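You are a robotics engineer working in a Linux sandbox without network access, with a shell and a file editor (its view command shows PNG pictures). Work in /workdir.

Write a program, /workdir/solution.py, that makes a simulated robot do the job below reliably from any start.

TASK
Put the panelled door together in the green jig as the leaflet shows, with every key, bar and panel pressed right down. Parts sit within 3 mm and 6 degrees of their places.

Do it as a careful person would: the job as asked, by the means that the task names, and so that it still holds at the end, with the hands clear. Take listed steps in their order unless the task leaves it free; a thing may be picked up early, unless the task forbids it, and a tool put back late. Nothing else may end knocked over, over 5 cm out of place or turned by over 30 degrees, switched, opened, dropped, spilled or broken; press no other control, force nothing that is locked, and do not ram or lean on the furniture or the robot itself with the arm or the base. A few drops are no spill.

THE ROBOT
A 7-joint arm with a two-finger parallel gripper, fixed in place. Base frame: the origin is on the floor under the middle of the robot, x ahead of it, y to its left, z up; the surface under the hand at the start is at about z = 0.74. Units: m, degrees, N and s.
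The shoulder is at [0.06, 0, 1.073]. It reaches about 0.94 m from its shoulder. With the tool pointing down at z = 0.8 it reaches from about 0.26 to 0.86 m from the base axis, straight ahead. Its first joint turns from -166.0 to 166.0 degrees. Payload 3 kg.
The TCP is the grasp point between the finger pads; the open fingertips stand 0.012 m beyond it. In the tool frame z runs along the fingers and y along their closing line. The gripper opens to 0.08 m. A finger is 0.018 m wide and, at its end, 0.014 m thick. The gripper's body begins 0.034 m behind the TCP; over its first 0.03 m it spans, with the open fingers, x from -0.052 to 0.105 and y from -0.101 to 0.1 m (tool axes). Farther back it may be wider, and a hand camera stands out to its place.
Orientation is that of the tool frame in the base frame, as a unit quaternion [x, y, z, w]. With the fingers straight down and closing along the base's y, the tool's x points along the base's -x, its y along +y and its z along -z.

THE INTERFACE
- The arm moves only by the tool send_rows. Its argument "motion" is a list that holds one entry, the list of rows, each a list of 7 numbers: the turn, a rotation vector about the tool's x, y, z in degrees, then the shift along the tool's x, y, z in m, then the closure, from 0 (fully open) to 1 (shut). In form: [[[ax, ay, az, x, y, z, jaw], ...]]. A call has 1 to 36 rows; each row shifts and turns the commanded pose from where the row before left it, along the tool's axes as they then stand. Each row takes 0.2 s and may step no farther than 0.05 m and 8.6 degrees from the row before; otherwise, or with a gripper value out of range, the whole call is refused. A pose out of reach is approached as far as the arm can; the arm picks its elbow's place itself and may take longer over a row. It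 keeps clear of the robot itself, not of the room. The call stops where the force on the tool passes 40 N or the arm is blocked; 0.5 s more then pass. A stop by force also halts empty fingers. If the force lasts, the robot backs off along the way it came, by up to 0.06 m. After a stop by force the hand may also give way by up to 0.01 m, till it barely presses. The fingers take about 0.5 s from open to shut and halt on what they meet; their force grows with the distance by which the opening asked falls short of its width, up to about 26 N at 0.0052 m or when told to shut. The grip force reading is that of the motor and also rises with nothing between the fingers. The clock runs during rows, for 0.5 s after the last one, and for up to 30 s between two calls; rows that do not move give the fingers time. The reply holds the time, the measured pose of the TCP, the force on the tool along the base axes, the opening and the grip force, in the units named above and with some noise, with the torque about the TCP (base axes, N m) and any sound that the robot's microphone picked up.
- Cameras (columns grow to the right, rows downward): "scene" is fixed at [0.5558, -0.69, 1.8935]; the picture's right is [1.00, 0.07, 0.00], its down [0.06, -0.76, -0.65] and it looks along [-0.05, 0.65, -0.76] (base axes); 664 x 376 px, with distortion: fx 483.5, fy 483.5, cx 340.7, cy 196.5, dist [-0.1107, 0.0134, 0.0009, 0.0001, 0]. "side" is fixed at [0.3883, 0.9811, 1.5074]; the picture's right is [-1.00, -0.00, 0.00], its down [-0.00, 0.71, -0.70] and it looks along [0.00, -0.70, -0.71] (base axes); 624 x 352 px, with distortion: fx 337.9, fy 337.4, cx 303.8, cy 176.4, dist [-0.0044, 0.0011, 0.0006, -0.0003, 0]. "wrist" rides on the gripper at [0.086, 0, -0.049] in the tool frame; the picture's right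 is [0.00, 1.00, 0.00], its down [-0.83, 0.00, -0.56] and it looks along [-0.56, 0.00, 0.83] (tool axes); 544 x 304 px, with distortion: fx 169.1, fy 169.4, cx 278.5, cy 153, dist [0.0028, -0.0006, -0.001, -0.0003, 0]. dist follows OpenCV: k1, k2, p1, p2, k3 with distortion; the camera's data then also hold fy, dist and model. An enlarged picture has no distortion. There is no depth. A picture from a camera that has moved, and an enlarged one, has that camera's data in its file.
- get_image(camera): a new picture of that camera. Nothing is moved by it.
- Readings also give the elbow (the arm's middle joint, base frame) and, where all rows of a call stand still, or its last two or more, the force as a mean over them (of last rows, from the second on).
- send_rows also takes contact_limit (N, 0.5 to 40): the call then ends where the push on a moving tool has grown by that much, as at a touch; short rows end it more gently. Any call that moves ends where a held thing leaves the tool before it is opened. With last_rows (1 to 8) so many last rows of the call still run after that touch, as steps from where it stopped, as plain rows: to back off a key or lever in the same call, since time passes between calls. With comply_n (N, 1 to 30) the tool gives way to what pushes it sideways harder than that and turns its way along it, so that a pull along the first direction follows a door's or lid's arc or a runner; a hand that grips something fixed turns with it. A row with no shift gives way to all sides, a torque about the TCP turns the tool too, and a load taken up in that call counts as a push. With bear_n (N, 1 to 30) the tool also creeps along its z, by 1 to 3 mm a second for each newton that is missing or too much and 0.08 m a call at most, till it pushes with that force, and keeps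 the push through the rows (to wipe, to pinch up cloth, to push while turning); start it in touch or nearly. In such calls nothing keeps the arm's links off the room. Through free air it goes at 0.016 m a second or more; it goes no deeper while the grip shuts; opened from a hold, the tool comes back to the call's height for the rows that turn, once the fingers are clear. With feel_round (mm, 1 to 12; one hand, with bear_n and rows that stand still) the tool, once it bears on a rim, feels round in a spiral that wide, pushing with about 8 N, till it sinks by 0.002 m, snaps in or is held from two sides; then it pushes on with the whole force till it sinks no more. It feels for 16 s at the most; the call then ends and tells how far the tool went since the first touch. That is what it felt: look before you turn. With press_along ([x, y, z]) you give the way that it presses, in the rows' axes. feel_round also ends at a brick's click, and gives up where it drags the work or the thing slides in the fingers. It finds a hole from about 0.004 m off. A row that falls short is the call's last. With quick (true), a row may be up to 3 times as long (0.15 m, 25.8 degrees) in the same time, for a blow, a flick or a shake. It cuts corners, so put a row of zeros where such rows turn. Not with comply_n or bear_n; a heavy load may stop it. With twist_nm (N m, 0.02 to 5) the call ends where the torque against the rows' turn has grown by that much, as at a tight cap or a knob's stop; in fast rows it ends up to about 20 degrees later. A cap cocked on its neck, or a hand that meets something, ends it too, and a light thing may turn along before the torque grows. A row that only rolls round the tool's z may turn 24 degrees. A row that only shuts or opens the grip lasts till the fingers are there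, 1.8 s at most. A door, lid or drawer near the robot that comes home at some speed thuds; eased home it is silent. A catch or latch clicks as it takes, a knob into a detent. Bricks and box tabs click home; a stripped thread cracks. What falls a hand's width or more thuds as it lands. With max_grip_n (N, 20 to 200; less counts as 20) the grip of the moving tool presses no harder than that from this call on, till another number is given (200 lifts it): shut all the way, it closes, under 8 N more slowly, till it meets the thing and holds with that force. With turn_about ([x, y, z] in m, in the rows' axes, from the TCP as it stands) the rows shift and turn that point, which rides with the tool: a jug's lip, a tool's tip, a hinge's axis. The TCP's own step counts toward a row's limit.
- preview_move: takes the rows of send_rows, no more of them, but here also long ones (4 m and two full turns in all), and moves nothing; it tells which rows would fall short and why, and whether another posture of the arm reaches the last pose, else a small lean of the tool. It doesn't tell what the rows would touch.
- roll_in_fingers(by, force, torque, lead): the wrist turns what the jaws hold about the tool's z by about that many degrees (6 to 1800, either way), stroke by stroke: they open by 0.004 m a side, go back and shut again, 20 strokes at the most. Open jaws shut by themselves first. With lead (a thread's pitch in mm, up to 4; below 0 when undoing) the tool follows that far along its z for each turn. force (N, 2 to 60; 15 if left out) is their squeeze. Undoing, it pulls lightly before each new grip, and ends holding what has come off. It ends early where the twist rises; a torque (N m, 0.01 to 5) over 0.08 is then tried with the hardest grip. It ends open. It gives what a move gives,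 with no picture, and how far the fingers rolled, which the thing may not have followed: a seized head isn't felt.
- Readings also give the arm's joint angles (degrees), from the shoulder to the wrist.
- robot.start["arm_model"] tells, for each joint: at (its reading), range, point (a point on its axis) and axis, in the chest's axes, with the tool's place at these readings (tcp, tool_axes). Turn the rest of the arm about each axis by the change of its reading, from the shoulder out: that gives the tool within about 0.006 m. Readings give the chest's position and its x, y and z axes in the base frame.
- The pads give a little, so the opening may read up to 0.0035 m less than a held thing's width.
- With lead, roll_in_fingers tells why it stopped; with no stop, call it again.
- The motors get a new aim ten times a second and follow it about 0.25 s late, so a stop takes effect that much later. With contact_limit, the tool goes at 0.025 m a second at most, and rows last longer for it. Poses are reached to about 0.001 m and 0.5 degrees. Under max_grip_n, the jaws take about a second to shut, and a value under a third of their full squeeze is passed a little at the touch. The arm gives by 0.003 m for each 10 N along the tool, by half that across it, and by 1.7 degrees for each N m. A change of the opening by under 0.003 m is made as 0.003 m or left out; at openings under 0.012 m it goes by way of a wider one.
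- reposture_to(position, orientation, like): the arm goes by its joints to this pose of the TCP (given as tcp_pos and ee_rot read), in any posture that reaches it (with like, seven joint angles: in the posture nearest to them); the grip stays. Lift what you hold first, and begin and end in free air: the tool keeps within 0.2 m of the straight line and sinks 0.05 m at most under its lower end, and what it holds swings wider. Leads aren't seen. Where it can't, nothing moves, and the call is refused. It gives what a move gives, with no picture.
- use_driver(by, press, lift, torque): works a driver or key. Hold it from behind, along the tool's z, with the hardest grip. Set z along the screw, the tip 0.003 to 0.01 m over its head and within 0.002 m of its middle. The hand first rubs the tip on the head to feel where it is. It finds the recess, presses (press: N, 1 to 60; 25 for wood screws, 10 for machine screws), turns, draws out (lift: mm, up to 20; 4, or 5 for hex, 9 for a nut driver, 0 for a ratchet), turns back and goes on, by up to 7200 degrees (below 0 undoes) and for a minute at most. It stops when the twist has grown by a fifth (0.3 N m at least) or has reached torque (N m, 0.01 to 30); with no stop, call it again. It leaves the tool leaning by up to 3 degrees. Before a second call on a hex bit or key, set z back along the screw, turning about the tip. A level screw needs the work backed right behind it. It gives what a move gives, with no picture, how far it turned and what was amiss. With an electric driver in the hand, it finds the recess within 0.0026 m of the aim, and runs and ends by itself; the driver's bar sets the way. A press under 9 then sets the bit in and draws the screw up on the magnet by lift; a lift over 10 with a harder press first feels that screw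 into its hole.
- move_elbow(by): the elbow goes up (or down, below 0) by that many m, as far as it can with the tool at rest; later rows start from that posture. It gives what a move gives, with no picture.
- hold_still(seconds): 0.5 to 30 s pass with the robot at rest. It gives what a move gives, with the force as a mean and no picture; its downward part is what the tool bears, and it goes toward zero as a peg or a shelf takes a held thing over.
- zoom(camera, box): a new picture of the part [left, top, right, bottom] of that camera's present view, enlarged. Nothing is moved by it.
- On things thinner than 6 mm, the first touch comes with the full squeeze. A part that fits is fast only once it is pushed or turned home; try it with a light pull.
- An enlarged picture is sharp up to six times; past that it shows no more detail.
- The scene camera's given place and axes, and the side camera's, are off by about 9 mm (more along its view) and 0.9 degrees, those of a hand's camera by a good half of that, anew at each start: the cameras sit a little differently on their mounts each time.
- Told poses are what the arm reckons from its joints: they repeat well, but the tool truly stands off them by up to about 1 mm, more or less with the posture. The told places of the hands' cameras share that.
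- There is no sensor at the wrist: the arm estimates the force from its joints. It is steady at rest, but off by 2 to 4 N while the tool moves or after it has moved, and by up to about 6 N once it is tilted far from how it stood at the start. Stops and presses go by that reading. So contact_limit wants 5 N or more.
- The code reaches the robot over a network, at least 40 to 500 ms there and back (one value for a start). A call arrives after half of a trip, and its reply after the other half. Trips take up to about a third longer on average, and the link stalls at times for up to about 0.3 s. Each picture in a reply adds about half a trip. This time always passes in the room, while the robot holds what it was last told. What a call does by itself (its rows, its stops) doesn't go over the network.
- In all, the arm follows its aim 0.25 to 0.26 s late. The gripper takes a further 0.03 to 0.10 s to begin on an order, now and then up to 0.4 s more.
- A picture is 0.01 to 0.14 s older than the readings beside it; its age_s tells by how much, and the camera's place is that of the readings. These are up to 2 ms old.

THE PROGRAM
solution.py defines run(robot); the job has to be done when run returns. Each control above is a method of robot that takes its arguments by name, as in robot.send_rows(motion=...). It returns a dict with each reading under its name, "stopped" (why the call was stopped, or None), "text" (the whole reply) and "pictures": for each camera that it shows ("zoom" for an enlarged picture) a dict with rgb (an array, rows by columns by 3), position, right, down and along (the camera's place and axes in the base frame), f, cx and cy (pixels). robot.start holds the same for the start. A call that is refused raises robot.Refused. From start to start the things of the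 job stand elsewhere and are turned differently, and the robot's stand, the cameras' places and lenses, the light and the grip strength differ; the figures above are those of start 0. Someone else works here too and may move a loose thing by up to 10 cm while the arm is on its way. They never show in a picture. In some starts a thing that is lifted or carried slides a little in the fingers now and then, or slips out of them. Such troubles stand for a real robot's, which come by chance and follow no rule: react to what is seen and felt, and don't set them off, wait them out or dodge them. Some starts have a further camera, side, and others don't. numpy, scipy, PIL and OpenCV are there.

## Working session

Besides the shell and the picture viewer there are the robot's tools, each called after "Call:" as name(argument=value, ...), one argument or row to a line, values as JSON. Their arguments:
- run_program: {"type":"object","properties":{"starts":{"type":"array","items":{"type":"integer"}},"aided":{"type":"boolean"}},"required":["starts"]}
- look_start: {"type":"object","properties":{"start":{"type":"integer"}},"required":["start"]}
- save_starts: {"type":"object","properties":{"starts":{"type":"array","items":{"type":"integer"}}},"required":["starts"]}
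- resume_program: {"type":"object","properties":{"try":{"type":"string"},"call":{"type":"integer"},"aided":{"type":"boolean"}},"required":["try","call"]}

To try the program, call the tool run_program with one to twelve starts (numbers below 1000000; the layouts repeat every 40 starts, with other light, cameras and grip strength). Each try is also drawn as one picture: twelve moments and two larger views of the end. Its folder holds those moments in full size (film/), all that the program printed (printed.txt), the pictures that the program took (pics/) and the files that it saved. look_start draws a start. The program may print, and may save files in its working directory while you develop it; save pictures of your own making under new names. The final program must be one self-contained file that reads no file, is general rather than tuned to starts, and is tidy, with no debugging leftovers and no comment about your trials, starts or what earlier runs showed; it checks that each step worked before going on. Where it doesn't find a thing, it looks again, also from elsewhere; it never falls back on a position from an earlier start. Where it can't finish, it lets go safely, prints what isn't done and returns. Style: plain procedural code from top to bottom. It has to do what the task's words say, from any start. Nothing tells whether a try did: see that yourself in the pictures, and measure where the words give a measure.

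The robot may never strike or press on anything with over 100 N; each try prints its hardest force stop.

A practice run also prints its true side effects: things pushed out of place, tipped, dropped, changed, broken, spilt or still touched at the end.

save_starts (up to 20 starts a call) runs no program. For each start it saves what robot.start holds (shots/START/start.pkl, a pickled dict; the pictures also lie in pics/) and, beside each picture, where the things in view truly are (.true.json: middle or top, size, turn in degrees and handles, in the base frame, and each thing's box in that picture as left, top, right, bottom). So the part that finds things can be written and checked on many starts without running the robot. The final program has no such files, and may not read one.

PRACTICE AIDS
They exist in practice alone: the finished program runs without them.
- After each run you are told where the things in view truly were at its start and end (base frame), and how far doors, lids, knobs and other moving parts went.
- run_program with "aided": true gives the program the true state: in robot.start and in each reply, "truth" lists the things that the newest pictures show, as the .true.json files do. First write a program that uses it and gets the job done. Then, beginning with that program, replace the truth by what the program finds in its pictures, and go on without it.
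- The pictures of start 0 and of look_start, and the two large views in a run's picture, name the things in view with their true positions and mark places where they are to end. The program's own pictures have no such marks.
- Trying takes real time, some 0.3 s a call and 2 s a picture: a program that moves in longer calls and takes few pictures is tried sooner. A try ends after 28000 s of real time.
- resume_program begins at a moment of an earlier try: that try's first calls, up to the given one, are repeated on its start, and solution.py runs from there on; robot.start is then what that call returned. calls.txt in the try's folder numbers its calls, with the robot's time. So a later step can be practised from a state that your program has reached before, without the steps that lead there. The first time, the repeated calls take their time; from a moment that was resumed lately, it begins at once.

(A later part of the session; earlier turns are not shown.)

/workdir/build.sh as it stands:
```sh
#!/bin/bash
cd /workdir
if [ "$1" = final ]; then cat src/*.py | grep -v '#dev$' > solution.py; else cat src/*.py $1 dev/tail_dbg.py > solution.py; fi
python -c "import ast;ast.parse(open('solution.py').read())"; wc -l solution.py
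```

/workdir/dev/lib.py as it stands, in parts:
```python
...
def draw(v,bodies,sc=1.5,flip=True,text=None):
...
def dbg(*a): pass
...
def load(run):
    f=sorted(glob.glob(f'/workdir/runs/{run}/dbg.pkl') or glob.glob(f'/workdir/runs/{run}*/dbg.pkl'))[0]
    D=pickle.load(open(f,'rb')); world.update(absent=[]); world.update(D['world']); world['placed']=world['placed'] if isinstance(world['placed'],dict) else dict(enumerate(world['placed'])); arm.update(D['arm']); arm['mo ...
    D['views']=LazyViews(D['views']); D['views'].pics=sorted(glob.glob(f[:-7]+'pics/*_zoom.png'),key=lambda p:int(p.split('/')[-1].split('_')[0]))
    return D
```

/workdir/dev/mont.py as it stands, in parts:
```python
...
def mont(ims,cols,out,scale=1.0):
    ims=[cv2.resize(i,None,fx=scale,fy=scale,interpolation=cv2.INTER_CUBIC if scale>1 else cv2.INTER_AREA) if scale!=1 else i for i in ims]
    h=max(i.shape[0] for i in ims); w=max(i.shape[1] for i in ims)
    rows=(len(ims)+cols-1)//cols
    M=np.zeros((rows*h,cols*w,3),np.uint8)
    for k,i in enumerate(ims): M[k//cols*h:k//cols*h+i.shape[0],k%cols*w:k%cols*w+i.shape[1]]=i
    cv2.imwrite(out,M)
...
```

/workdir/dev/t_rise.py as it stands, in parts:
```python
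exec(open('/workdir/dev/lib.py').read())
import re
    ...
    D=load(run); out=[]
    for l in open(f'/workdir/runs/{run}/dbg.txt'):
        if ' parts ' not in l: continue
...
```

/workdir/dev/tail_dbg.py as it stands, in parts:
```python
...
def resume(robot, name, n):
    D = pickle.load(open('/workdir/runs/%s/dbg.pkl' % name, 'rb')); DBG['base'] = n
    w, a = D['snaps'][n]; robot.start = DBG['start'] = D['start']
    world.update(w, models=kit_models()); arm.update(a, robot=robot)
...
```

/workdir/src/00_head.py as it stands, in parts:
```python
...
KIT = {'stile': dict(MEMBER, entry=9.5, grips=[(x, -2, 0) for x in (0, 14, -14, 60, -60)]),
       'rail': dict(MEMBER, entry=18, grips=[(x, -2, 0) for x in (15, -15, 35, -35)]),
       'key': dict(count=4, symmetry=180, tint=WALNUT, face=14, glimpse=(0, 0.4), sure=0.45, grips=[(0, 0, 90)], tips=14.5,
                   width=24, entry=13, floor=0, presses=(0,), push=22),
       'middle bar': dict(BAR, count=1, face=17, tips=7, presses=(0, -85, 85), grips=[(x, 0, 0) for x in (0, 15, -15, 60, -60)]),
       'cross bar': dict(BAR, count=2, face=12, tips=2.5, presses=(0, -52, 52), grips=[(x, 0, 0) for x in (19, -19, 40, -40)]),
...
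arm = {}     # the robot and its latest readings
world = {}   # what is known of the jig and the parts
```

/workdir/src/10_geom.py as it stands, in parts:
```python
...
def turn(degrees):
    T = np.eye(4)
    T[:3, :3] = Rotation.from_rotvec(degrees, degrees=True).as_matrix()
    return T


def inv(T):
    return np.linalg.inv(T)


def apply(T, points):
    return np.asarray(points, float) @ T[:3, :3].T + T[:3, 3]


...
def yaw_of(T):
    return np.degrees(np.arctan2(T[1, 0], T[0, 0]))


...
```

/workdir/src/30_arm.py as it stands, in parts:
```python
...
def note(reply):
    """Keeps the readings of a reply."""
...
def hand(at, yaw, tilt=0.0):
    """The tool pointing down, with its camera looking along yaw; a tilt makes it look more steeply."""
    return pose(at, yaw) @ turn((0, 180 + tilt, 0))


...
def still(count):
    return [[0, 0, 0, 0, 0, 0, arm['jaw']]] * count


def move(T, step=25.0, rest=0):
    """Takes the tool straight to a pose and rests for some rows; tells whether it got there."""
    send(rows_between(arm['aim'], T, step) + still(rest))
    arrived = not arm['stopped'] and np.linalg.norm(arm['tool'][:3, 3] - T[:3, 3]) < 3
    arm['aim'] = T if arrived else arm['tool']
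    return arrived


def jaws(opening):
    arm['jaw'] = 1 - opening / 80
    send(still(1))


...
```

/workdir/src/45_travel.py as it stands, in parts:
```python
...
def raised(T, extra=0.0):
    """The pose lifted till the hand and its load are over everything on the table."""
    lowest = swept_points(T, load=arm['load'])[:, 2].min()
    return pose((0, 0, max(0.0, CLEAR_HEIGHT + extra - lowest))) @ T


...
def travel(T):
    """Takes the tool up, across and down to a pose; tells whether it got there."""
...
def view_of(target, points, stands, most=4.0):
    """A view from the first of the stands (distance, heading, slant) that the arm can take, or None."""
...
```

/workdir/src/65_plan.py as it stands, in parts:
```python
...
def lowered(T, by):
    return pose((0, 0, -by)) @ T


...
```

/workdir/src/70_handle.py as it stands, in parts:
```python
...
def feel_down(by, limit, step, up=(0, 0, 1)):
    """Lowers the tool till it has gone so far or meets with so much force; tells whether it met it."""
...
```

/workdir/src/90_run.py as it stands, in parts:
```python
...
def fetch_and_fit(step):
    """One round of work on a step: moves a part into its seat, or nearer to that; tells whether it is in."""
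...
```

View /tmp/a.png

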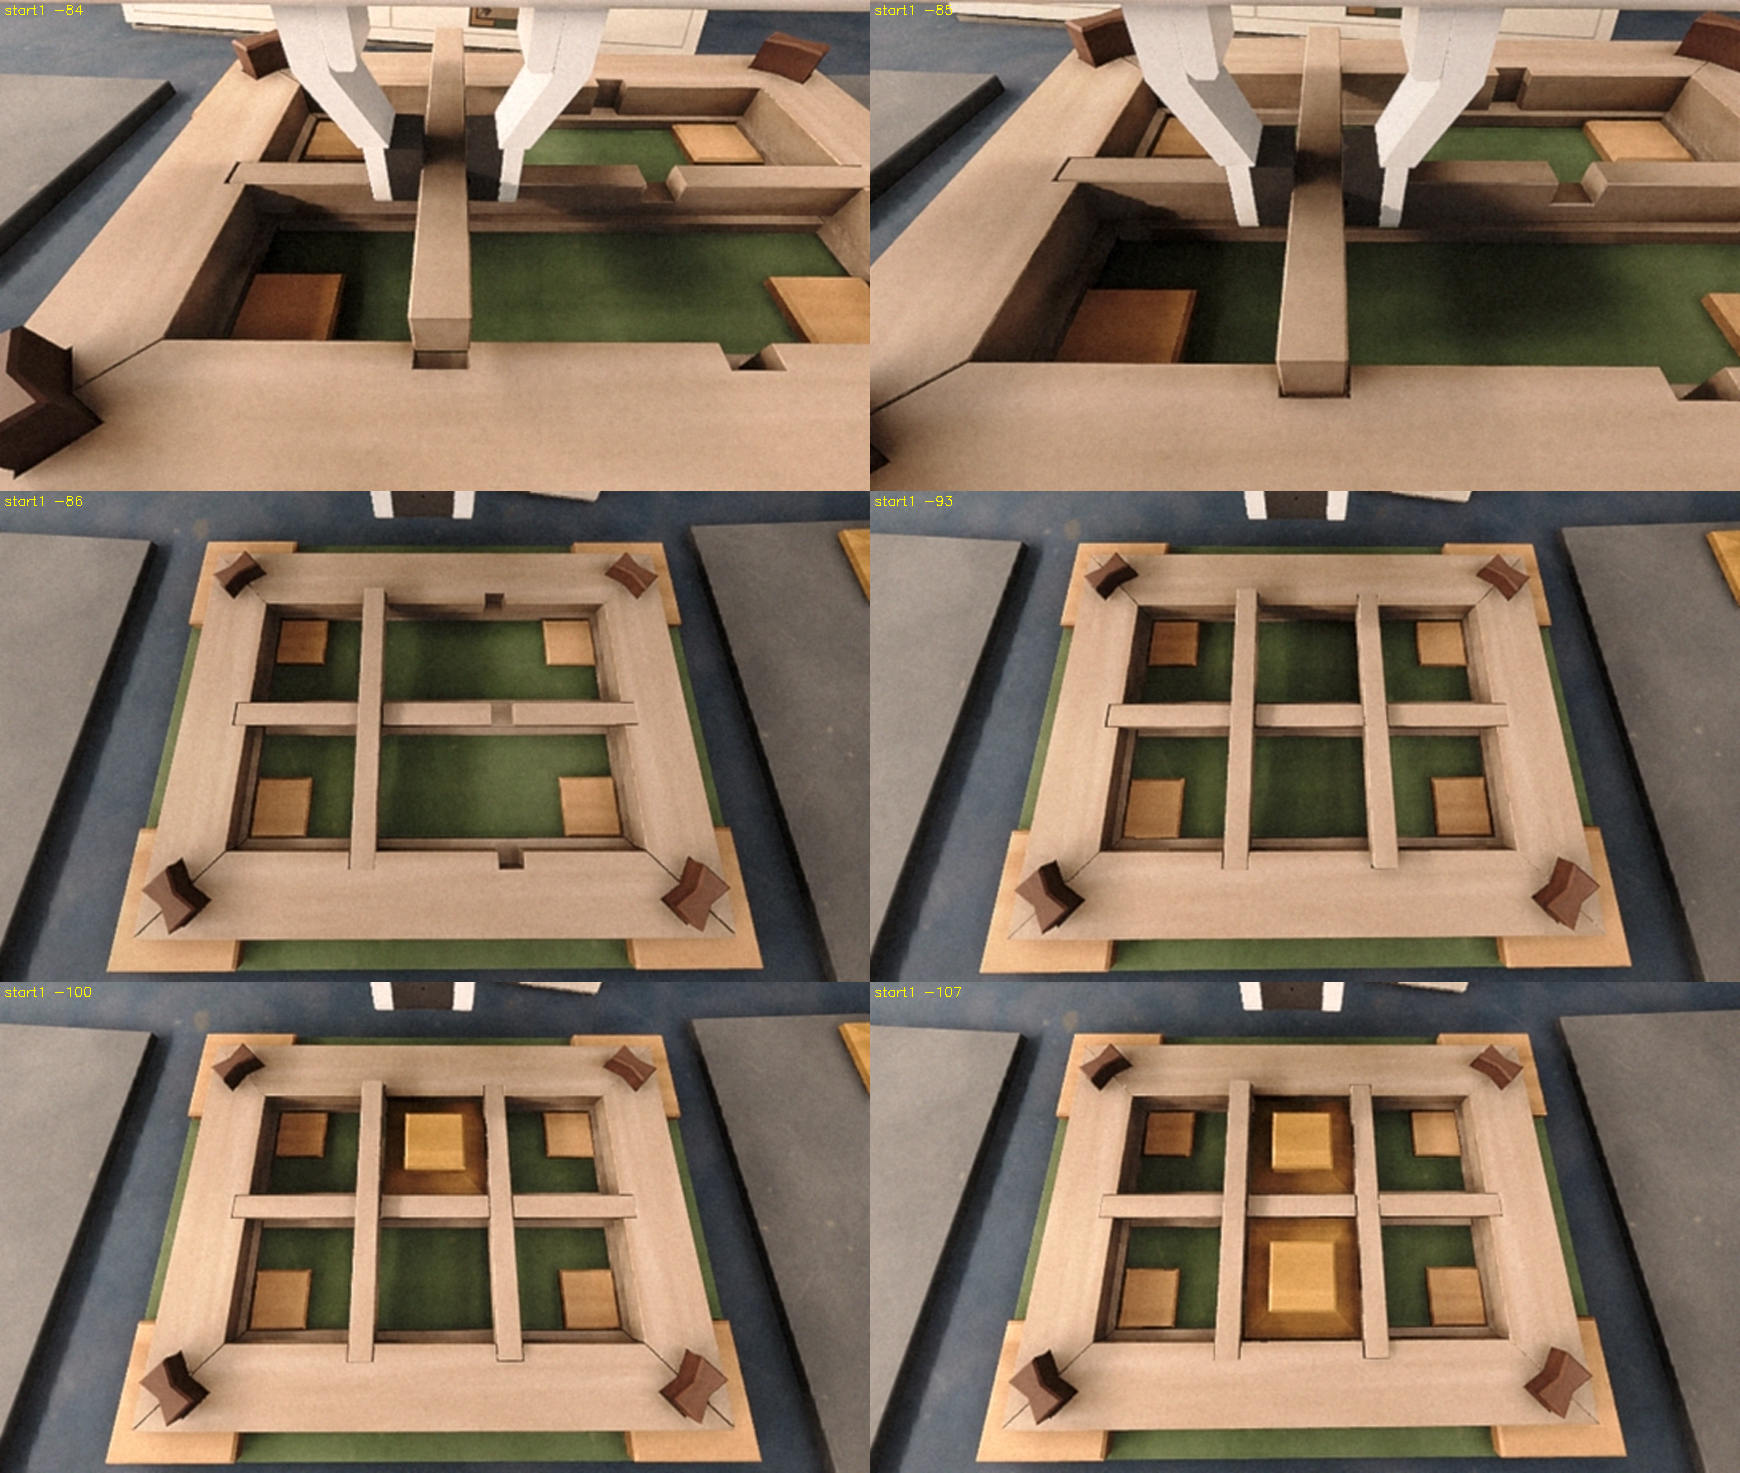

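```bash
cd /workdir && export OMP_NUM_THREADS=1; grep -n " parts " runs/019_start1/dbg.txt | cut -c1-30 | tail -8; grep -n -- "-- call" runs/019_start1/dbg.txt | tr '\n' ' '; cat > /tmp/c.py <<'E'
exec(open('/workdir/dev/lib.py').read())
run=sys.argv[1]; D=load(run); ims=[]
ks=[int(l.split('|v')[1].split()[0]) for l in open(f'/workdir/runs/{run}/dbg.txt') if ' parts ' in l][-8:]
for k in ks:
    v=D['views'][k]; im=draw(v,[],3,text=str(k)); h,w=im.shape[:2]
    im=np.ascontiguousarray(im[int(h*.12):int(h*.85),int(w*.33):int(w*.68)]); cv2.putText(im,str(k),(4,14),0,0.45,(0,255,255),1); ims.append(im)
mont(ims,4,'/tmp/a.png')
E
python /tmp/c.py 019_start1; python -c "
import json;print(json.load(open('/workdir/shots/1/pics/000_scene.true.json'))['things'][:6])"
```

```text
356:427|v86 parts [0.84 0.96 0
400:478|v93 parts [0.82 0.94 0
430:511|v100 parts [0.82 0.92 
457:541|v107 parts [0.85 0.95 
484:571|v114 parts [0.85 0.92 
511:601|v121 parts [0.91 0.96 
542:638|v130 parts [0.9  0.92 
569:668|v137 parts [0.92 0.96 
3:13|v6 -- call 13 33:46|v14 -- call 46 65:82|v21 -- call 82 98:119|v28 -- call 119 129:154|v35 -- call 154 135:163|v39 -- call 163 141:172|v43 -- call 172 173:211|v50 -- call 209 206:250|v57 -- call 246 239:290|v64 -- call 284 274:331|v71 -- call 323 316:378|v79 -- call 370 358:427|v86 -- call 419 402:478|v93 -- call 470 432:511|v100 -- call 503 459:541|v107 -- call 533 486:571|v114 -- call 563 513:601|v121 -- call 593 544:638|v130 -- call 630 [{'name': 'long mitred stile', 'centre': [0.447, 0.255, 0.757], 'size': [0.282, 0.04, 0.018], 'yaw': -4.0, 'tilt': 0, 'foot_top_z': [0.748, 0.766], 'box': [201, 226, 278, 319]}, {'name': 'short mitred rail', 'centre': [0.48, 0.116, 0.757], 'size': [0.208, 0.04, 0.018], 'yaw': -4.0, 'tilt': 0, 'foot_top_z': [0.748, 0.766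], 'box': [249, 193, 306, 255]}, {'name': 'short cross bar', 'centre': [0.428, -0.453, 0.754], 'size': [0.15, 0.012, 0.013], 'yaw': 2.0, 'tilt': 0, 'foot_top_z': [0.748, 0.761], 'box': [422, 101, 467, 133]}, {'name': 'long mitred stile', 'centre': [0.442, 0.187, 0.757], 'size': [0.282, 0.04, 0.018], 'yaw': -4.0, 'tilt': 0, 'foot_top_z': [0.748, 0.766], 'box': [227, 209, 304, 299]}, {'name': 'short mitred rail', 'centre': [0.476, 0.049, 0.757], 'size': [0.208, 0.04, 0.018], 'yaw': -4.0, 'tilt': 0, 'foot_top_z': [0.748, 0.766], 'box': [273, 179, 330, 237]}, {'name': 'short cross bar', 'centre': [0.429, -0.493, 0.754], 'size': [0.15, 0.012, 0.013], 'yaw': 2.0, 'tilt': 0, 'foot_top_z': [0.748, 0.761], 'box': [430, 94, 476, 125]}]
```

View /tmp/a.png

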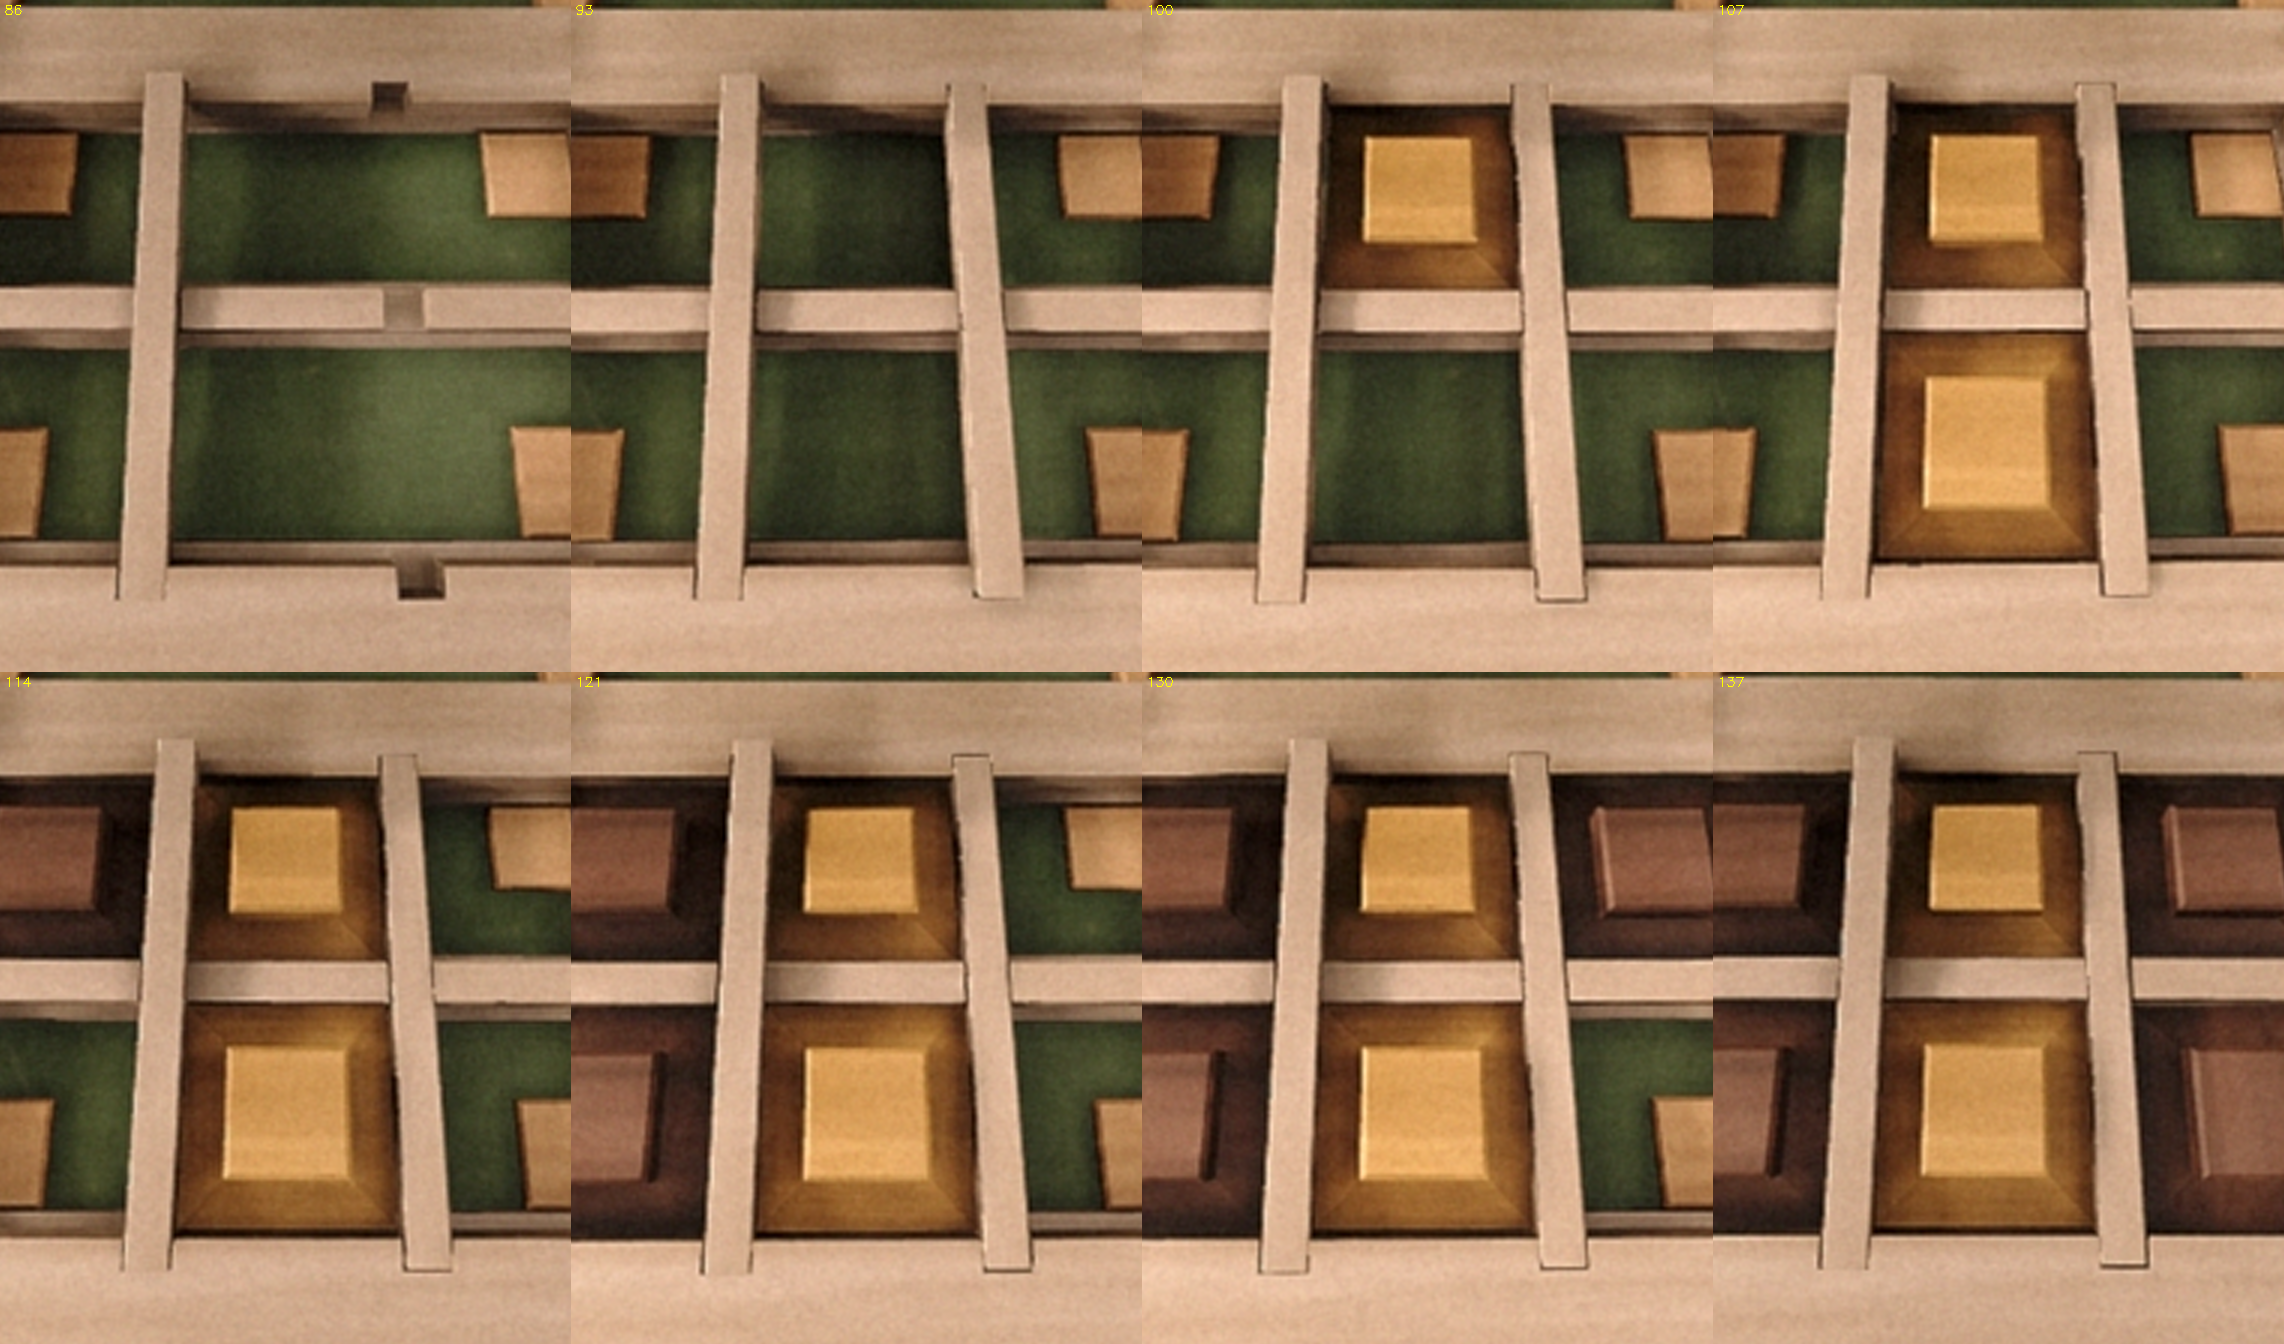

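```bash
cd /workdir && cat > dev/tail_e1.py <<'E'


def tell(tag):
    o = arm['robot'].r.get_image(camera='wrist')
    t = o['truth']; t = t['things'] if isinstance(t, dict) else t
    s = ''
    for x in t:
        if 'bar' in x['name'] and np.linalg.norm(np.array(x['centre'][:2]) * 1000 - world['jig'][:2, 3]) < 70:
            s += ' | %s c%s tilt %s z%s' % (x['name'][:10], x['centre'], x['tilt'], x['foot_top_z'])
    dbg('TRUTH', tag, apply(inv(world['jig']), arm['tool'][:3, 3]) - (0, 0, 30), s)

def poke(seat, x, force, heading=None):
    spot = apply(world['jig'] @ seat, (x, 0, 13.1 + 12))
    top = hand(spot, yaw_of(arm['aim'] @ turn((0, 180, 0))) if heading is None else heading)
    travel(raised(top, 6)); jaws(0)
    tell('before %s' % x)
    feel_down(arm['tool'][2, 3] - spot[2] - 11, 7, 2)
    feel_down(22, force, 0.7 if force < 10 else 1.5)
    tell('down %s F%s' % (x, force))
    move(raised(top, 6), 10)
    tell('up')

def run(robot):
    resume(robot, '019_start1', 370)
    note(robot.hold_still(seconds=0.5))
    global send
    plain = send
    def spy(rows, **o):
        plain(rows, **o)
        if np.linalg.norm(arm['tool'][:2, 3] - world['jig'][:2, 3]) < 100 and arm['tool'][2, 3] < 830: tell(str(o))
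    send = spy
    fetch_and_fit(9)
    send = plain
    seat = world['placed'][9][1]
    robot.hold_still(seconds=5); tell('waited')
    for x, f in ((0, 6), (0, 22), (52, 6), (-52, 6), (0, 6), (52, 22), (0, 6), (-52, 22), (0, 6), (68, 22), (-68, 22), (0, 12)):
        poke(seat, x, f)
    robot.hold_still(seconds=20); tell('waited')
E
./build.sh dev/tail_e1.py
```

```text
1512 solution.py
```

Call:
resume_program(
  try="019_start1",
  call=370,
  aided=true,
)

```text
start 1: the program ran to its end; ended at 904 s after 176 calls; force stops 0; side effects: none; picture: runs/020_start1/film.png
truly, at the start (base frame, m): long mitred stile middle [0.447, 0.255, 0.757], turned -4.0 degrees; short mitred rail middle [0.48, 0.116, 0.757], turned -4.0 degrees; short cross bar middle [0.428, -0.453, 0.754], turned 2.0 degrees; long mitred stile middle [0.442, 0.187, 0.757], turned -4.0 degrees; short mitred rail middle [0.476, 0.049, 0.757], turned -4.0 degrees; short cross bar middle [0.429, -0.493, 0.754], turned 2.0 degrees; long middle bar middle [0.446, -0.408, 0.757], turned 2.0 degrees; walnut panel middle [0.334, -0.605, 0.758], turned -88.0 degrees; walnut panel middle [0.484, -0.599, 0.758], turned -88.0 degrees; oak panel middle [0.409, -0.602, 0.758], turned -88.0 degrees; oak panel middle [0.573, -0.521, 0.758], turned -88.0 degrees; walnut panel middle [0.574, -0.602, 0.758], turned -170.0 degrees; walnut panel middle [0.321, -0.533, 0.758], turned -88.0 degrees; butterfly key middle [0.283, 0.156, 0.76], turned 39.0 degrees; butterfly key middle [0.294, 0.066, 0.76], turned -96.0 degrees; butterfly key middle [0.334, 0.137, 0.76], turned -53.0 degrees
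truly, at the end (base frame, m): long mitred stile middle [0.382, -0.191, 0.763], turned -90.0 degrees; short mitred rail middle [0.466, -0.069, 0.763], turned -180.0 degrees; short cross bar middle [0.466, -0.154, 0.769], turned 0.0 degrees; long mitred stile middle [0.55, -0.191, 0.763], turned 90.0 degrees; short mitred rail middle [0.465, -0.312, 0.763], turned 0.0 degrees; short cross bar middle [0.429, -0.493, 0.754], turned 2.0 degrees; long middle bar middle [0.466, -0.191, 0.763], turned 90.0 degrees; walnut panel middle [0.334, -0.605, 0.758], turned -88.0 degrees; walnut panel middle [0.484, -0.599, 0.758], turned -88.0 degrees; oak panel middle [0.409, -0.602, 0.758], turned -88.0 degrees; oak panel middle [0.573, -0.521, 0.758], turned -88.0 degrees; walnut panel middle [0.574, -0.602, 0.758], turned -170.0 degrees; walnut panel middle [0.321, -0.533, 0.758], turned -88.0 degrees; butterfly key middle [0.381, -0.069, 0.771], turned -135.0 degrees; butterfly key middle [0.55, -0.313, 0.771], turned 45.0 degrees; butterfly key middle [0.38, -0.313, 0.771], turned -46.0 degrees
real 685 s; cpu 5 s; MB 189 calls 111 placed 10
```

```bash
cd /workdir && grep -E "TRUTH|feel|rub|press" runs/020_start1/dbg.txt | sed 's/long middl c[^|]*tilt/M/; s/short cros/X/; s/stopped in row/st/; s/: the force on the tool//' | cut -c1-200
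```

```text
11|v2 feel 15 short 0.60 [-0.5 -2.6  1. ] None
16|v3 TRUTH {} [-37.63 -18.29   7.22]  | X c[0.466, -0.153, 0.784] tilt 0 z[0.777, 0.791] | M 0 z[0.754, 0.772]
18|v4 TRUTH {} [-37.63 -18.49   6.12]  | X c[0.466, -0.153, 0.783] tilt 0 z[0.776, 0.79] | M 0 z[0.754, 0.772]
19|v4 TRUTH {} [-37.53 -18.39   4.62]  | X c[0.466, -0.153, 0.781] tilt 0 z[0.775, 0.788] | M 0 z[0.754, 0.772]
20|v4 TRUTH {'contact_limit': 10} [-36.93 -18.29   0.22]  | X c[0.466, -0.153, 0.777] tilt 0 z[0.77, 0.784] | M 0 z[0.754, 0.772]
20|v4 feel 16.92 short 12.44 [-2.8 -1.   0.7] st 7 
21|v4 TRUTH {'bear_n': 8} [-36.83 -18.19   0.02]  | X c[0.466, -0.153, 0.777] tilt 1 z[0.77, 0.784] | M 0 z[0.754, 0.772]
21|v4 rub 1.20 [ 0.1 -0.1 -0.2] over 9.32 [-3.5 -1.7  7.9] None
22|v4 TRUTH {'bear_n': 8} [-36.84 -17.79  -0.38]  | X c[0.466, -0.154, 0.776] tilt 0 z[0.769, 0.784] | M 0 z[0.754, 0.772]
22|v4 rub 1.80 [ 0.4  0.  -0.4] over 8.92 [-2.6 -1.4  7.9] None
23|v4 TRUTH {'bear_n': 8} [-36.73 -18.38  -3.08]  | X c[0.466, -0.154, 0.774] tilt 1 z[0.766, 0.781] | M 0 z[0.754, 0.772]
23|v4 rub 2.40 [-0.6 -0.1 -2.7] over 6.22 [-2.2 -1.4  8.2] None
25|v5 TRUTH {} [-36.83 -18.38  -3.18]  | X c[0.466, -0.154, 0.774] tilt 1 z[0.766, 0.781] | M 0 z[0.754, 0.772]
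26|v5 TRUTH {} [-37.02 -18.79   9.22]  | X c[0.466, -0.154, 0.774] tilt 1 z[0.766, 0.781] | M 0 z[0.754, 0.772]
27|v5 TRUTH {} [-37.42 -19.09  17.52]  | X c[0.466, -0.154, 0.774] tilt 1 z[0.766, 0.781] | M 0 z[0.754, 0.772]
29|v5 TRUTH {} [-37.17   0.61  26.62]  | X c[0.466, -0.154, 0.774] tilt 1 z[0.766, 0.781] | M 0 z[0.754, 0.772]
30|v5 TRUTH {'contact_limit': 7} [-36.87   0.61   9.72]  | X c[0.466, -0.154, 0.774] tilt 1 z[0.766, 0.781] | M 0 z[0.754, 0.772]
30|v5 feel 23.02 short 6.02 [-1.1 -1.   2.7] st 11
31|v5 TRUTH {'bear_n': 8} [-35.97   0.42   9.42]  | X c[0.466, -0.154, 0.774] tilt 1 z[0.766, 0.781] | M 0 z[0.754, 0.772]
31|v5 rub 1.20 [-0.2 -0.9 -0.3] over 6.97 [-0.8 -2.   9.2] None
32|v5 TRUTH {'bear_n': 8} [-36.67  -0.19   9.42]  | X c[0.466, -0.154, 0.774] tilt 1 z[0.766, 0.781] | M 0 z[0.754, 0.772]
32|v5 rub 1.80 [-0.6  0.7  0. ] over 6.97 [-4.5 -1.9 10.5] None
33|v5 TRUTH {'bear_n': 8} [-36.07  -0.48   9.52]  | X c[0.466, -0.154, 0.774] tilt 1 z[0.766, 0.781] | M 0 z[0.754, 0.772]
33|v5 rub 2.40 [-0.3 -0.6  0.1] over 7.07 [-4.  -2.5  7.4] None
34|v5 TRUTH {'contact_limit': 22} [-36.87  -0.29   1.32]  | X c[0.466, -0.153, 0.766] tilt 0 z[0.759, 0.772] | M 0 z[0.754, 0.772]
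34|v5 feel 21.42 short 13.22 [-1.4 -2.   3.4] st 11
35|v5 TRUTH {} [-37.06  -0.09  26.22]  | X c[0.466, -0.153, 0.769] tilt 2 z[0.759, 0.778] | M 0 z[0.754, 0.772]
37|v5 TRUTH {} [-36.86 -51.79  26.61]  | X c[0.466, -0.153, 0.769] tilt 2 z[0.759, 0.778] | M 0 z[0.754, 0.772]
38|v5 TRUTH {'contact_limit': 7} [-36.97 -51.49   4.31]  | X c[0.466, -0.153, 0.767] tilt 1 z[0.759, 0.776] | M 0 z[0.754, 0.772]
38|v5 feel 23.01 short 0.61 [-1.1 -2.3  3. ] None
39|v5 TRUTH {'contact_limit': 6} [-36.97 -52.09   1.11]  | X c[0.466, -0.153, 0.766] tilt 0 z[0.759, 0.772] | M 0 z[0.754, 0.772]
39|v5 feel 9 short 6.41 [-1.4 -2.5  3.2] st 6 
40|v5 TRUTH {'contact_limit': 22} [-36.97 -52.09   1.11]  | X c[0.466, -0.153, 0.766] tilt 0 z[0.759, 0.772] | M 0 z[0.754, 0.772]
40|v5 feel 13.01 short 13.01 [-1.8 -2.   3.2] st 7 
41|v5 TRUTH {} [-36.96 -52.39  26.11]  | X c[0.466, -0.153, 0.769] tilt 2 z[0.759, 0.778] | M 0 z[0.754, 0.772]
43|v5 TRUTH {} [-36.96  52.11  26.53]  | X c[0.466, -0.153, 0.769] tilt 2 z[0.759, 0.778] | M 0 z[0.754, 0.772]
44|v5 TRUTH {'contact_limit': 7} [-37.07  52.01   4.23]  | X c[0.466, -0.153, 0.769] tilt 2 z[0.759, 0.778] | M 0 z[0.754, 0.772]
44|v5 feel 22.93 short 0.43 [-1.  -2.3  2.5] None
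45|v5 TRUTH {'contact_limit': 6} [-37.07  52.01   1.63]  | X c[0.466, -0.153, 0.766] tilt 0 z[0.759, 0.773] | M 0 z[0.754, 0.772]
45|v5 feel 9 short 6.83 [-0.7 -2.3  3.1] st 8 
46|v5 TRUTH {'contact_limit': 22} [-36.87  51.92   1.53]  | X c[0.466, -0.154, 0.766] tilt 0 z[0.759, 0.773] | M 0 z[0.754, 0.772]
46|v5 feel 13.53 short 13.43 [-2.7 -0.7  6.8] st 8 
47|v5 TRUTH {} [-37.16  51.51  25.93]  | X c[0.466, -0.154, 0.769] tilt 2 z[0.759, 0.778] | M 0 z[0.754, 0.772]
47|v5 press [1.22 1.01 1.43] 1.16
50|v6 TRUTH waited [ -4.49  45.22 121.31]  | X c[0.466, -0.154, 0.769] tilt 2 z[0.759, 0.778] | M 0 z[0.754, 0.772]
52|v6 TRUTH before 0 [-37.4    0.29  26.62]  | X c[0.466, -0.154, 0.769] tilt 2 z[0.759, 0.778] | M 0 z[0.754, 0.772]
53|v6 feel 15.52 short 0.52 [-1.3 -0.7  2.3] None
54|v6 feel 22 short 12.32 [-1.9 -1.2  2.7] st 19
54|v6 TRUTH down 0 F6 [-37.41   0.19   1.52]  | X c[0.466, -0.154, 0.766] tilt 0 z[0.759, 0.772] | M 0 z[0.754, 0.772]
55|v6 TRUTH up [-37.69  -0.31  26.72]  | X c[0.466, -0.154, 0.769] tilt 2 z[0.759, 0.778] | M 0 z[0.754, 0.772]
57|v6 TRUTH before 0 [-37.69  -0.11  26.52]  | X c[0.466, -0.154, 0.769] tilt 2 z[0.759, 0.778] | M 0 z[0.754, 0.772]
58|v6 feel 15.42 short 0.42 [-1.2 -2.2  1.8] None
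59|v6 feel 22 short 12.02 [-2.2 -1.4  4.8] st 13
59|v6 TRUTH down 0 F22 [-37.01   0.3    1.32]  | X c[0.466, -0.154, 0.766] tilt 0 z[0.759, 0.772] | M 0 z[0.754, 0.772]
60|v6 TRUTH up [-37.39  -0.11  26.62]  | X c[0.466, -0.154, 0.769] tilt 2 z[0.759, 0.778] | M 0 z[0.754, 0.772]
62|v6 TRUTH before 52 [-37.18  51.89  27.03]  | X c[0.466, -0.154, 0.769] tilt 2 z[0.759, 0.778] | M 0 z[0.754, 0.772]
63|v6 feel 15.93 short -0.17 [-2.5 -1.   0.9] None
64|v6 feel 22 short 12.63 [-2.9 -0.4  2.2] st 17
64|v6 TRUTH down 52 F6 [-36.79  52.1    1.43]  | X c[0.466, -0.154, 0.766] tilt 0 z[0.759, 0.773] | M 0 z[0.754, 0.772]
65|v6 TRUTH up [-38.08  51.78  26.83]  | X c[0.466, -0.154, 0.769] tilt 2 z[0.759, 0.778] | M 0 z[0.754, 0.772]
67|v6 TRUTH before -52 [-37.51 -51.81  26.61]  | X c[0.466, -0.154, 0.769] tilt 2 z[0.759, 0.778] | M 0 z[0.754, 0.772]
68|v6 feel 15.51 short 0.51 [-0.8 -3.3  2.1] None
69|v6 feel 22 short 11.81 [-1.5 -1.4  2.6] st 17
69|v6 TRUTH down -52 F6 [-37.53 -51.51   1.01]  | X c[0.466, -0.154, 0.766] tilt 0 z[0.759, 0.772] | M 0 z[0.754, 0.772]
70|v6 TRUTH up [-37.3  -53.01  26.41]  | X c[0.466, -0.154, 0.769] tilt 2 z[0.759, 0.778] | M 0 z[0.754, 0.772]
72|v6 TRUTH before 0 [-37.3    0.09  26.92]  | X c[0.466, -0.154, 0.769] tilt 2 z[0.759, 0.778] | M 0 z[0.754, 0.772]
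73|v6 feel 15.82 short -0.28 [-0.3 -1.6  0.3] None
74|v6 feel 22 short 12.42 [ 0.1 -2.1  2.2] st 18
74|v6 TRUTH down 0 F6 [-37.5   -0.21   1.32]  | X c[0.466, -0.154, 0.766] tilt 0 z[0.759, 0.772] | M 0 z[0.754, 0.772]
75|v6 TRUTH up [-37.3    0.29  26.52]  | X c[0.466, -0.154, 0.769] tilt 2 z[0.759, 0.778] | M 0 z[0.754, 0.772]
77|v6 TRUTH before 52 [-36.98  51.89  26.33]  | X c[0.466, -0.154, 0.769] tilt 2 z[0.759, 0.778] | M 0 z[0.754, 0.772]
78|v6 feel 15.23 short 0.13 [-0.4 -1.6  1.3] None
79|v6 feel 22 short 12.13 [-1.2 -1.2  2.1] st 14
79|v6 TRUTH down 52 F22 [-37.09  52.2    1.63]  | X c[0.466, -0.154, 0.766] tilt 0 z[0.759, 0.772] | M 0 z[0.754, 0.772]
80|v6 TRUTH up [-37.38  51.59  26.53]  | X c[0.466, -0.154, 0.769] tilt 2 z[0.759, 0.778] | M 0 z[0.754, 0.772]
82|v6 TRUTH before 0 [-37.1    0.09  26.32]  | X c[0.466, -0.154, 0.769] tilt 2 z[0.759, 0.778] | M 0 z[0.754, 0.772]
83|v6 feel 15.22 short 0.22 [-0.4 -2.4  2.2] None
84|v6 feel 22 short 11.72 [-0.4 -0.3  2.2] st 17
84|v6 TRUTH down 0 F6 [-37.2   -0.31   1.22]  | X c[0.466, -0.154, 0.766] tilt 0 z[0.759, 0.772] | M 0 z[0.754, 0.772]
85|v6 TRUTH up [-37.7    0.59  27.22]  | X c[0.466, -0.154, 0.769] tilt 2 z[0.759, 0.778] | M 0 z[0.754, 0.772]
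87|v6 TRUTH before -52 [-37.51 -51.91  27.11]  | X c[0.466, -0.154, 0.769] tilt 2 z[0.759, 0.778] | M 0 z[0.754, 0.772]
88|v6 feel 16.01 short -0.69 [-0.4 -1.1  2.6] None
89|v6 feel 22 short 12.41 [-0.8 -1.4  2. ] st 13
89|v6 TRUTH down -52 F22 [-37.32 -51.71   1.11]  | X c[0.466, -0.154, 0.766] tilt 0 z[0.759, 0.772] | M 0 z[0.754, 0.772]
90|v6 TRUTH up [-37.31 -52.41  26.21]  | X c[0.466, -0.154, 0.769] tilt 2 z[0.759, 0.778] | M 0 z[0.754, 0.772]
92|v6 TRUTH before 0 [-37.39  -0.31  26.92]  | X c[0.466, -0.154, 0.769] tilt 2 z[0.759, 0.778] | M 0 z[0.754, 0.772]
93|v6 feel 15.82 short -0.18 [-1.  -1.2 -0.6] None
94|v6 feel 22 short 12.52 [ 0.5 -1.7  1.4] st 16
94|v6 TRUTH down 0 F6 [-37.    -0.3    1.42]  | X c[0.466, -0.154, 0.766] tilt 0 z[0.759, 0.772] | M 0 z[0.754, 0.772]
95|v6 TRUTH up [-37.5    0.39  27.02]  | X c[0.466, -0.154, 0.769] tilt 2 z[0.759, 0.778] | M 0 z[0.754, 0.772]
97|v6 TRUTH before 68 [-37.4   67.79  26.53]  | X c[0.466, -0.154, 0.769] tilt 2 z[0.759, 0.778] | M 0 z[0.754, 0.772]
98|v6 feel 15.43 short 0.13 [-1.1 -1.2  0.5] None
99|v6 feel 22 short 12.43 [-1.5 -0.3  4.1] st 14
99|v6 TRUTH down 68 F22 [-37.41  68.09   1.73]  | X c[0.466, -0.154, 0.768] tilt 2 z[0.759, 0.778] | M 0 z[0.754, 0.772]
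100|v6 TRUTH up [-37.09  67.69  25.73]  | X c[0.466, -0.154, 0.769] tilt 2 z[0.759, 0.778] | M 0 z[0.754, 0.772]
102|v6 TRUTH before -68 [-37.19 -67.91  27.01]  | X c[0.466, -0.154, 0.769] tilt 2 z[0.759, 0.778] | M 0 z[0.754, 0.772]
103|v6 feel 15.91 short 0.31 [-1.6 -1.7  0.7] None
104|v6 feel 22 short 12.41 [-1.4 -2.5  2.1] st 13
104|v6 TRUTH down -68 F22 [-37.2  -68.21   1.21]  | X c[0.466, -0.154, 0.766] tilt 0 z[0.759, 0.772] | M 0 z[0.754, 0.772]
105|v6 TRUTH up [-37.59 -67.81  26.21]  | X c[0.466, -0.154, 0.769] tilt 2 z[0.759, 0.778] | M 0 z[0.754, 0.772]
107|v6 TRUTH before 0 [-37.4    0.49  26.72]  | X c[0.466, -0.154, 0.769] tilt 2 z[0.759, 0.778] | M 0 z[0.754, 0.772]
108|v6 feel 15.62 short -0.38 [-0.9 -1.1  2.1] None
109|v6 feel 22 short 12.22 [-0.4 -2.3  1.4] st 11
109|v6 TRUTH down 0 F12 [-37.71   0.09   1.32]  | X c[0.466, -0.154, 0.766] tilt 0 z[0.759, 0.772] | M 0 z[0.754, 0.772]
110|v6 TRUTH up [-37.4    0.19  26.92]  | X c[0.466, -0.154, 0.769] tilt 2 z[0.759, 0.778] | M 0 z[0.754, 0.772]
111|v6 TRUTH waited [-37.4    0.19  26.92]  | X c[0.466, -0.154, 0.769] tilt 2 z[0.759, 0.778] | M 0 z[0.754, 0.772]
```

```bash
cd /workdir && python - <<'E'
s=open('dev/tail_e1.py').read()
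head=s[:s.index('def run(robot)')]
open('dev/tail_e0.py','w').write(head)
open('dev/tail_e2.py','w').write(head+'''
def closeups(seat):
    for x, h in ((0, 0), (0, 90), (0, 180), (-70, 0), (70, 0), (-70, 90), (70, 90)):
        c = apply(world['jig'] @ seat, (x, 0, 13))
        view_of(c, c + np.array([[18, 18, 0], [-18, -18, 0], [18, -18, 0], [-18, 18, 0]]), itertools.product((135, 150, 170), (yaw_of(world['jig']) + 90 - h,), (8, 15, 25)), 6)
        dbg('closeup', x, h)

def nudge(seat, x, d, force=6):
    spot = apply(world['jig'] @ seat, (x, 0, 13.1 + 12))
    top = hand(spot, yaw_of(world['jig']) + 90)
    travel(raised(top, 6)); jaws(0)
    feel_down(arm['tool'][2, 3] - spot[2] - 8, 7, 2)
    feel_down(12, 6, 1)
    v = arm['tool'][:3, :3].T @ world['jig'][:3, :3] @ np.array([*d, 0]) / 1000
    send([[0, 0, 0, *(v / 4), 1]] * 4 + still(2), bear_n=force)
    arm['aim'] = arm['tool']
    dbg('force', arm['force'])
    move(lowered(arm['aim'], -20), 10)
    tell('after nudge %s' % (d,))

def run(robot):
    resume(robot, '019_start1', 370)
    note(robot.hold_still(seconds=0.5))
    KIT['cross bar']['presses'] = (0,)
    fetch_and_fit(9)
    seat = world['placed'][9][1]
    tell('placed')
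    closeups(seat)
    for d in ((0, 2), (0, -2), (0, -2), (0, 2), (2, 0), (-2, 0), (-2, 0), (2, 0)):
        nudge(seat, 0, d)
    for x in (-55, 55):
        for d in ((2, 0), (-2, 0)):
            nudge(seat, x, d)
''')
E
./build.sh dev/tail_e2.py
```

```text
1529 solution.py
```

Call:
resume_program(
  try="019_start1",
  call=370,
  aided=true,
)

```text
start 1: the program ran to its end; ended at 864 s after 137 calls; force stops 0; side effects: none; picture: runs/021_start1/film.png
truly, at the start (base frame, m): long mitred stile middle [0.447, 0.255, 0.757], turned -4.0 degrees; short mitred rail middle [0.48, 0.116, 0.757], turned -4.0 degrees; short cross bar middle [0.428, -0.453, 0.754], turned 2.0 degrees; long mitred stile middle [0.442, 0.187, 0.757], turned -4.0 degrees; short mitred rail middle [0.476, 0.049, 0.757], turned -4.0 degrees; short cross bar middle [0.429, -0.493, 0.754], turned 2.0 degrees; long middle bar middle [0.446, -0.408, 0.757], turned 2.0 degrees; walnut panel middle [0.334, -0.605, 0.758], turned -88.0 degrees; walnut panel middle [0.484, -0.599, 0.758], turned -88.0 degrees; oak panel middle [0.409, -0.602, 0.758], turned -88.0 degrees; oak panel middle [0.573, -0.521, 0.758], turned -88.0 degrees; walnut panel middle [0.574, -0.602, 0.758], turned -170.0 degrees; walnut panel middle [0.321, -0.533, 0.758], turned -88.0 degrees; butterfly key middle [0.283, 0.156, 0.76], turned 39.0 degrees; butterfly key middle [0.294, 0.066, 0.76], turned -96.0 degrees; butterfly key middle [0.334, 0.137, 0.76], turned -53.0 degrees
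truly, at the end (base frame, m): long mitred stile middle [0.381, -0.19, 0.763], turned -90.0 degrees; short mitred rail middle [0.466, -0.069, 0.763], turned 180.0 degrees; short cross bar middle [0.465, -0.153, 0.77], turned 0.0 degrees; long mitred stile middle [0.55, -0.191, 0.763], turned 90.0 degrees; short mitred rail middle [0.466, -0.311, 0.763], turned 0.0 degrees; short cross bar middle [0.429, -0.493, 0.754], turned 2.0 degrees; long middle bar middle [0.466, -0.191, 0.763], turned 90.0 degrees; walnut panel middle [0.334, -0.605, 0.758], turned -88.0 degrees; walnut panel middle [0.484, -0.599, 0.758], turned -88.0 degrees; oak panel middle [0.409, -0.602, 0.758], turned -88.0 degrees; oak panel middle [0.573, -0.521, 0.758], turned -88.0 degrees; walnut panel middle [0.574, -0.602, 0.758], turned -170.0 degrees; walnut panel middle [0.321, -0.533, 0.758], turned -88.0 degrees; butterfly key middle [0.381, -0.068, 0.771], turned -135.0 degrees; butterfly key middle [0.551, -0.313, 0.771], turned 44.0 degrees; butterfly key middle [0.38, -0.312, 0.771], turned -45.0 degrees
real 239 s; cpu 4 s; MB 192 calls 124 placed 10
```

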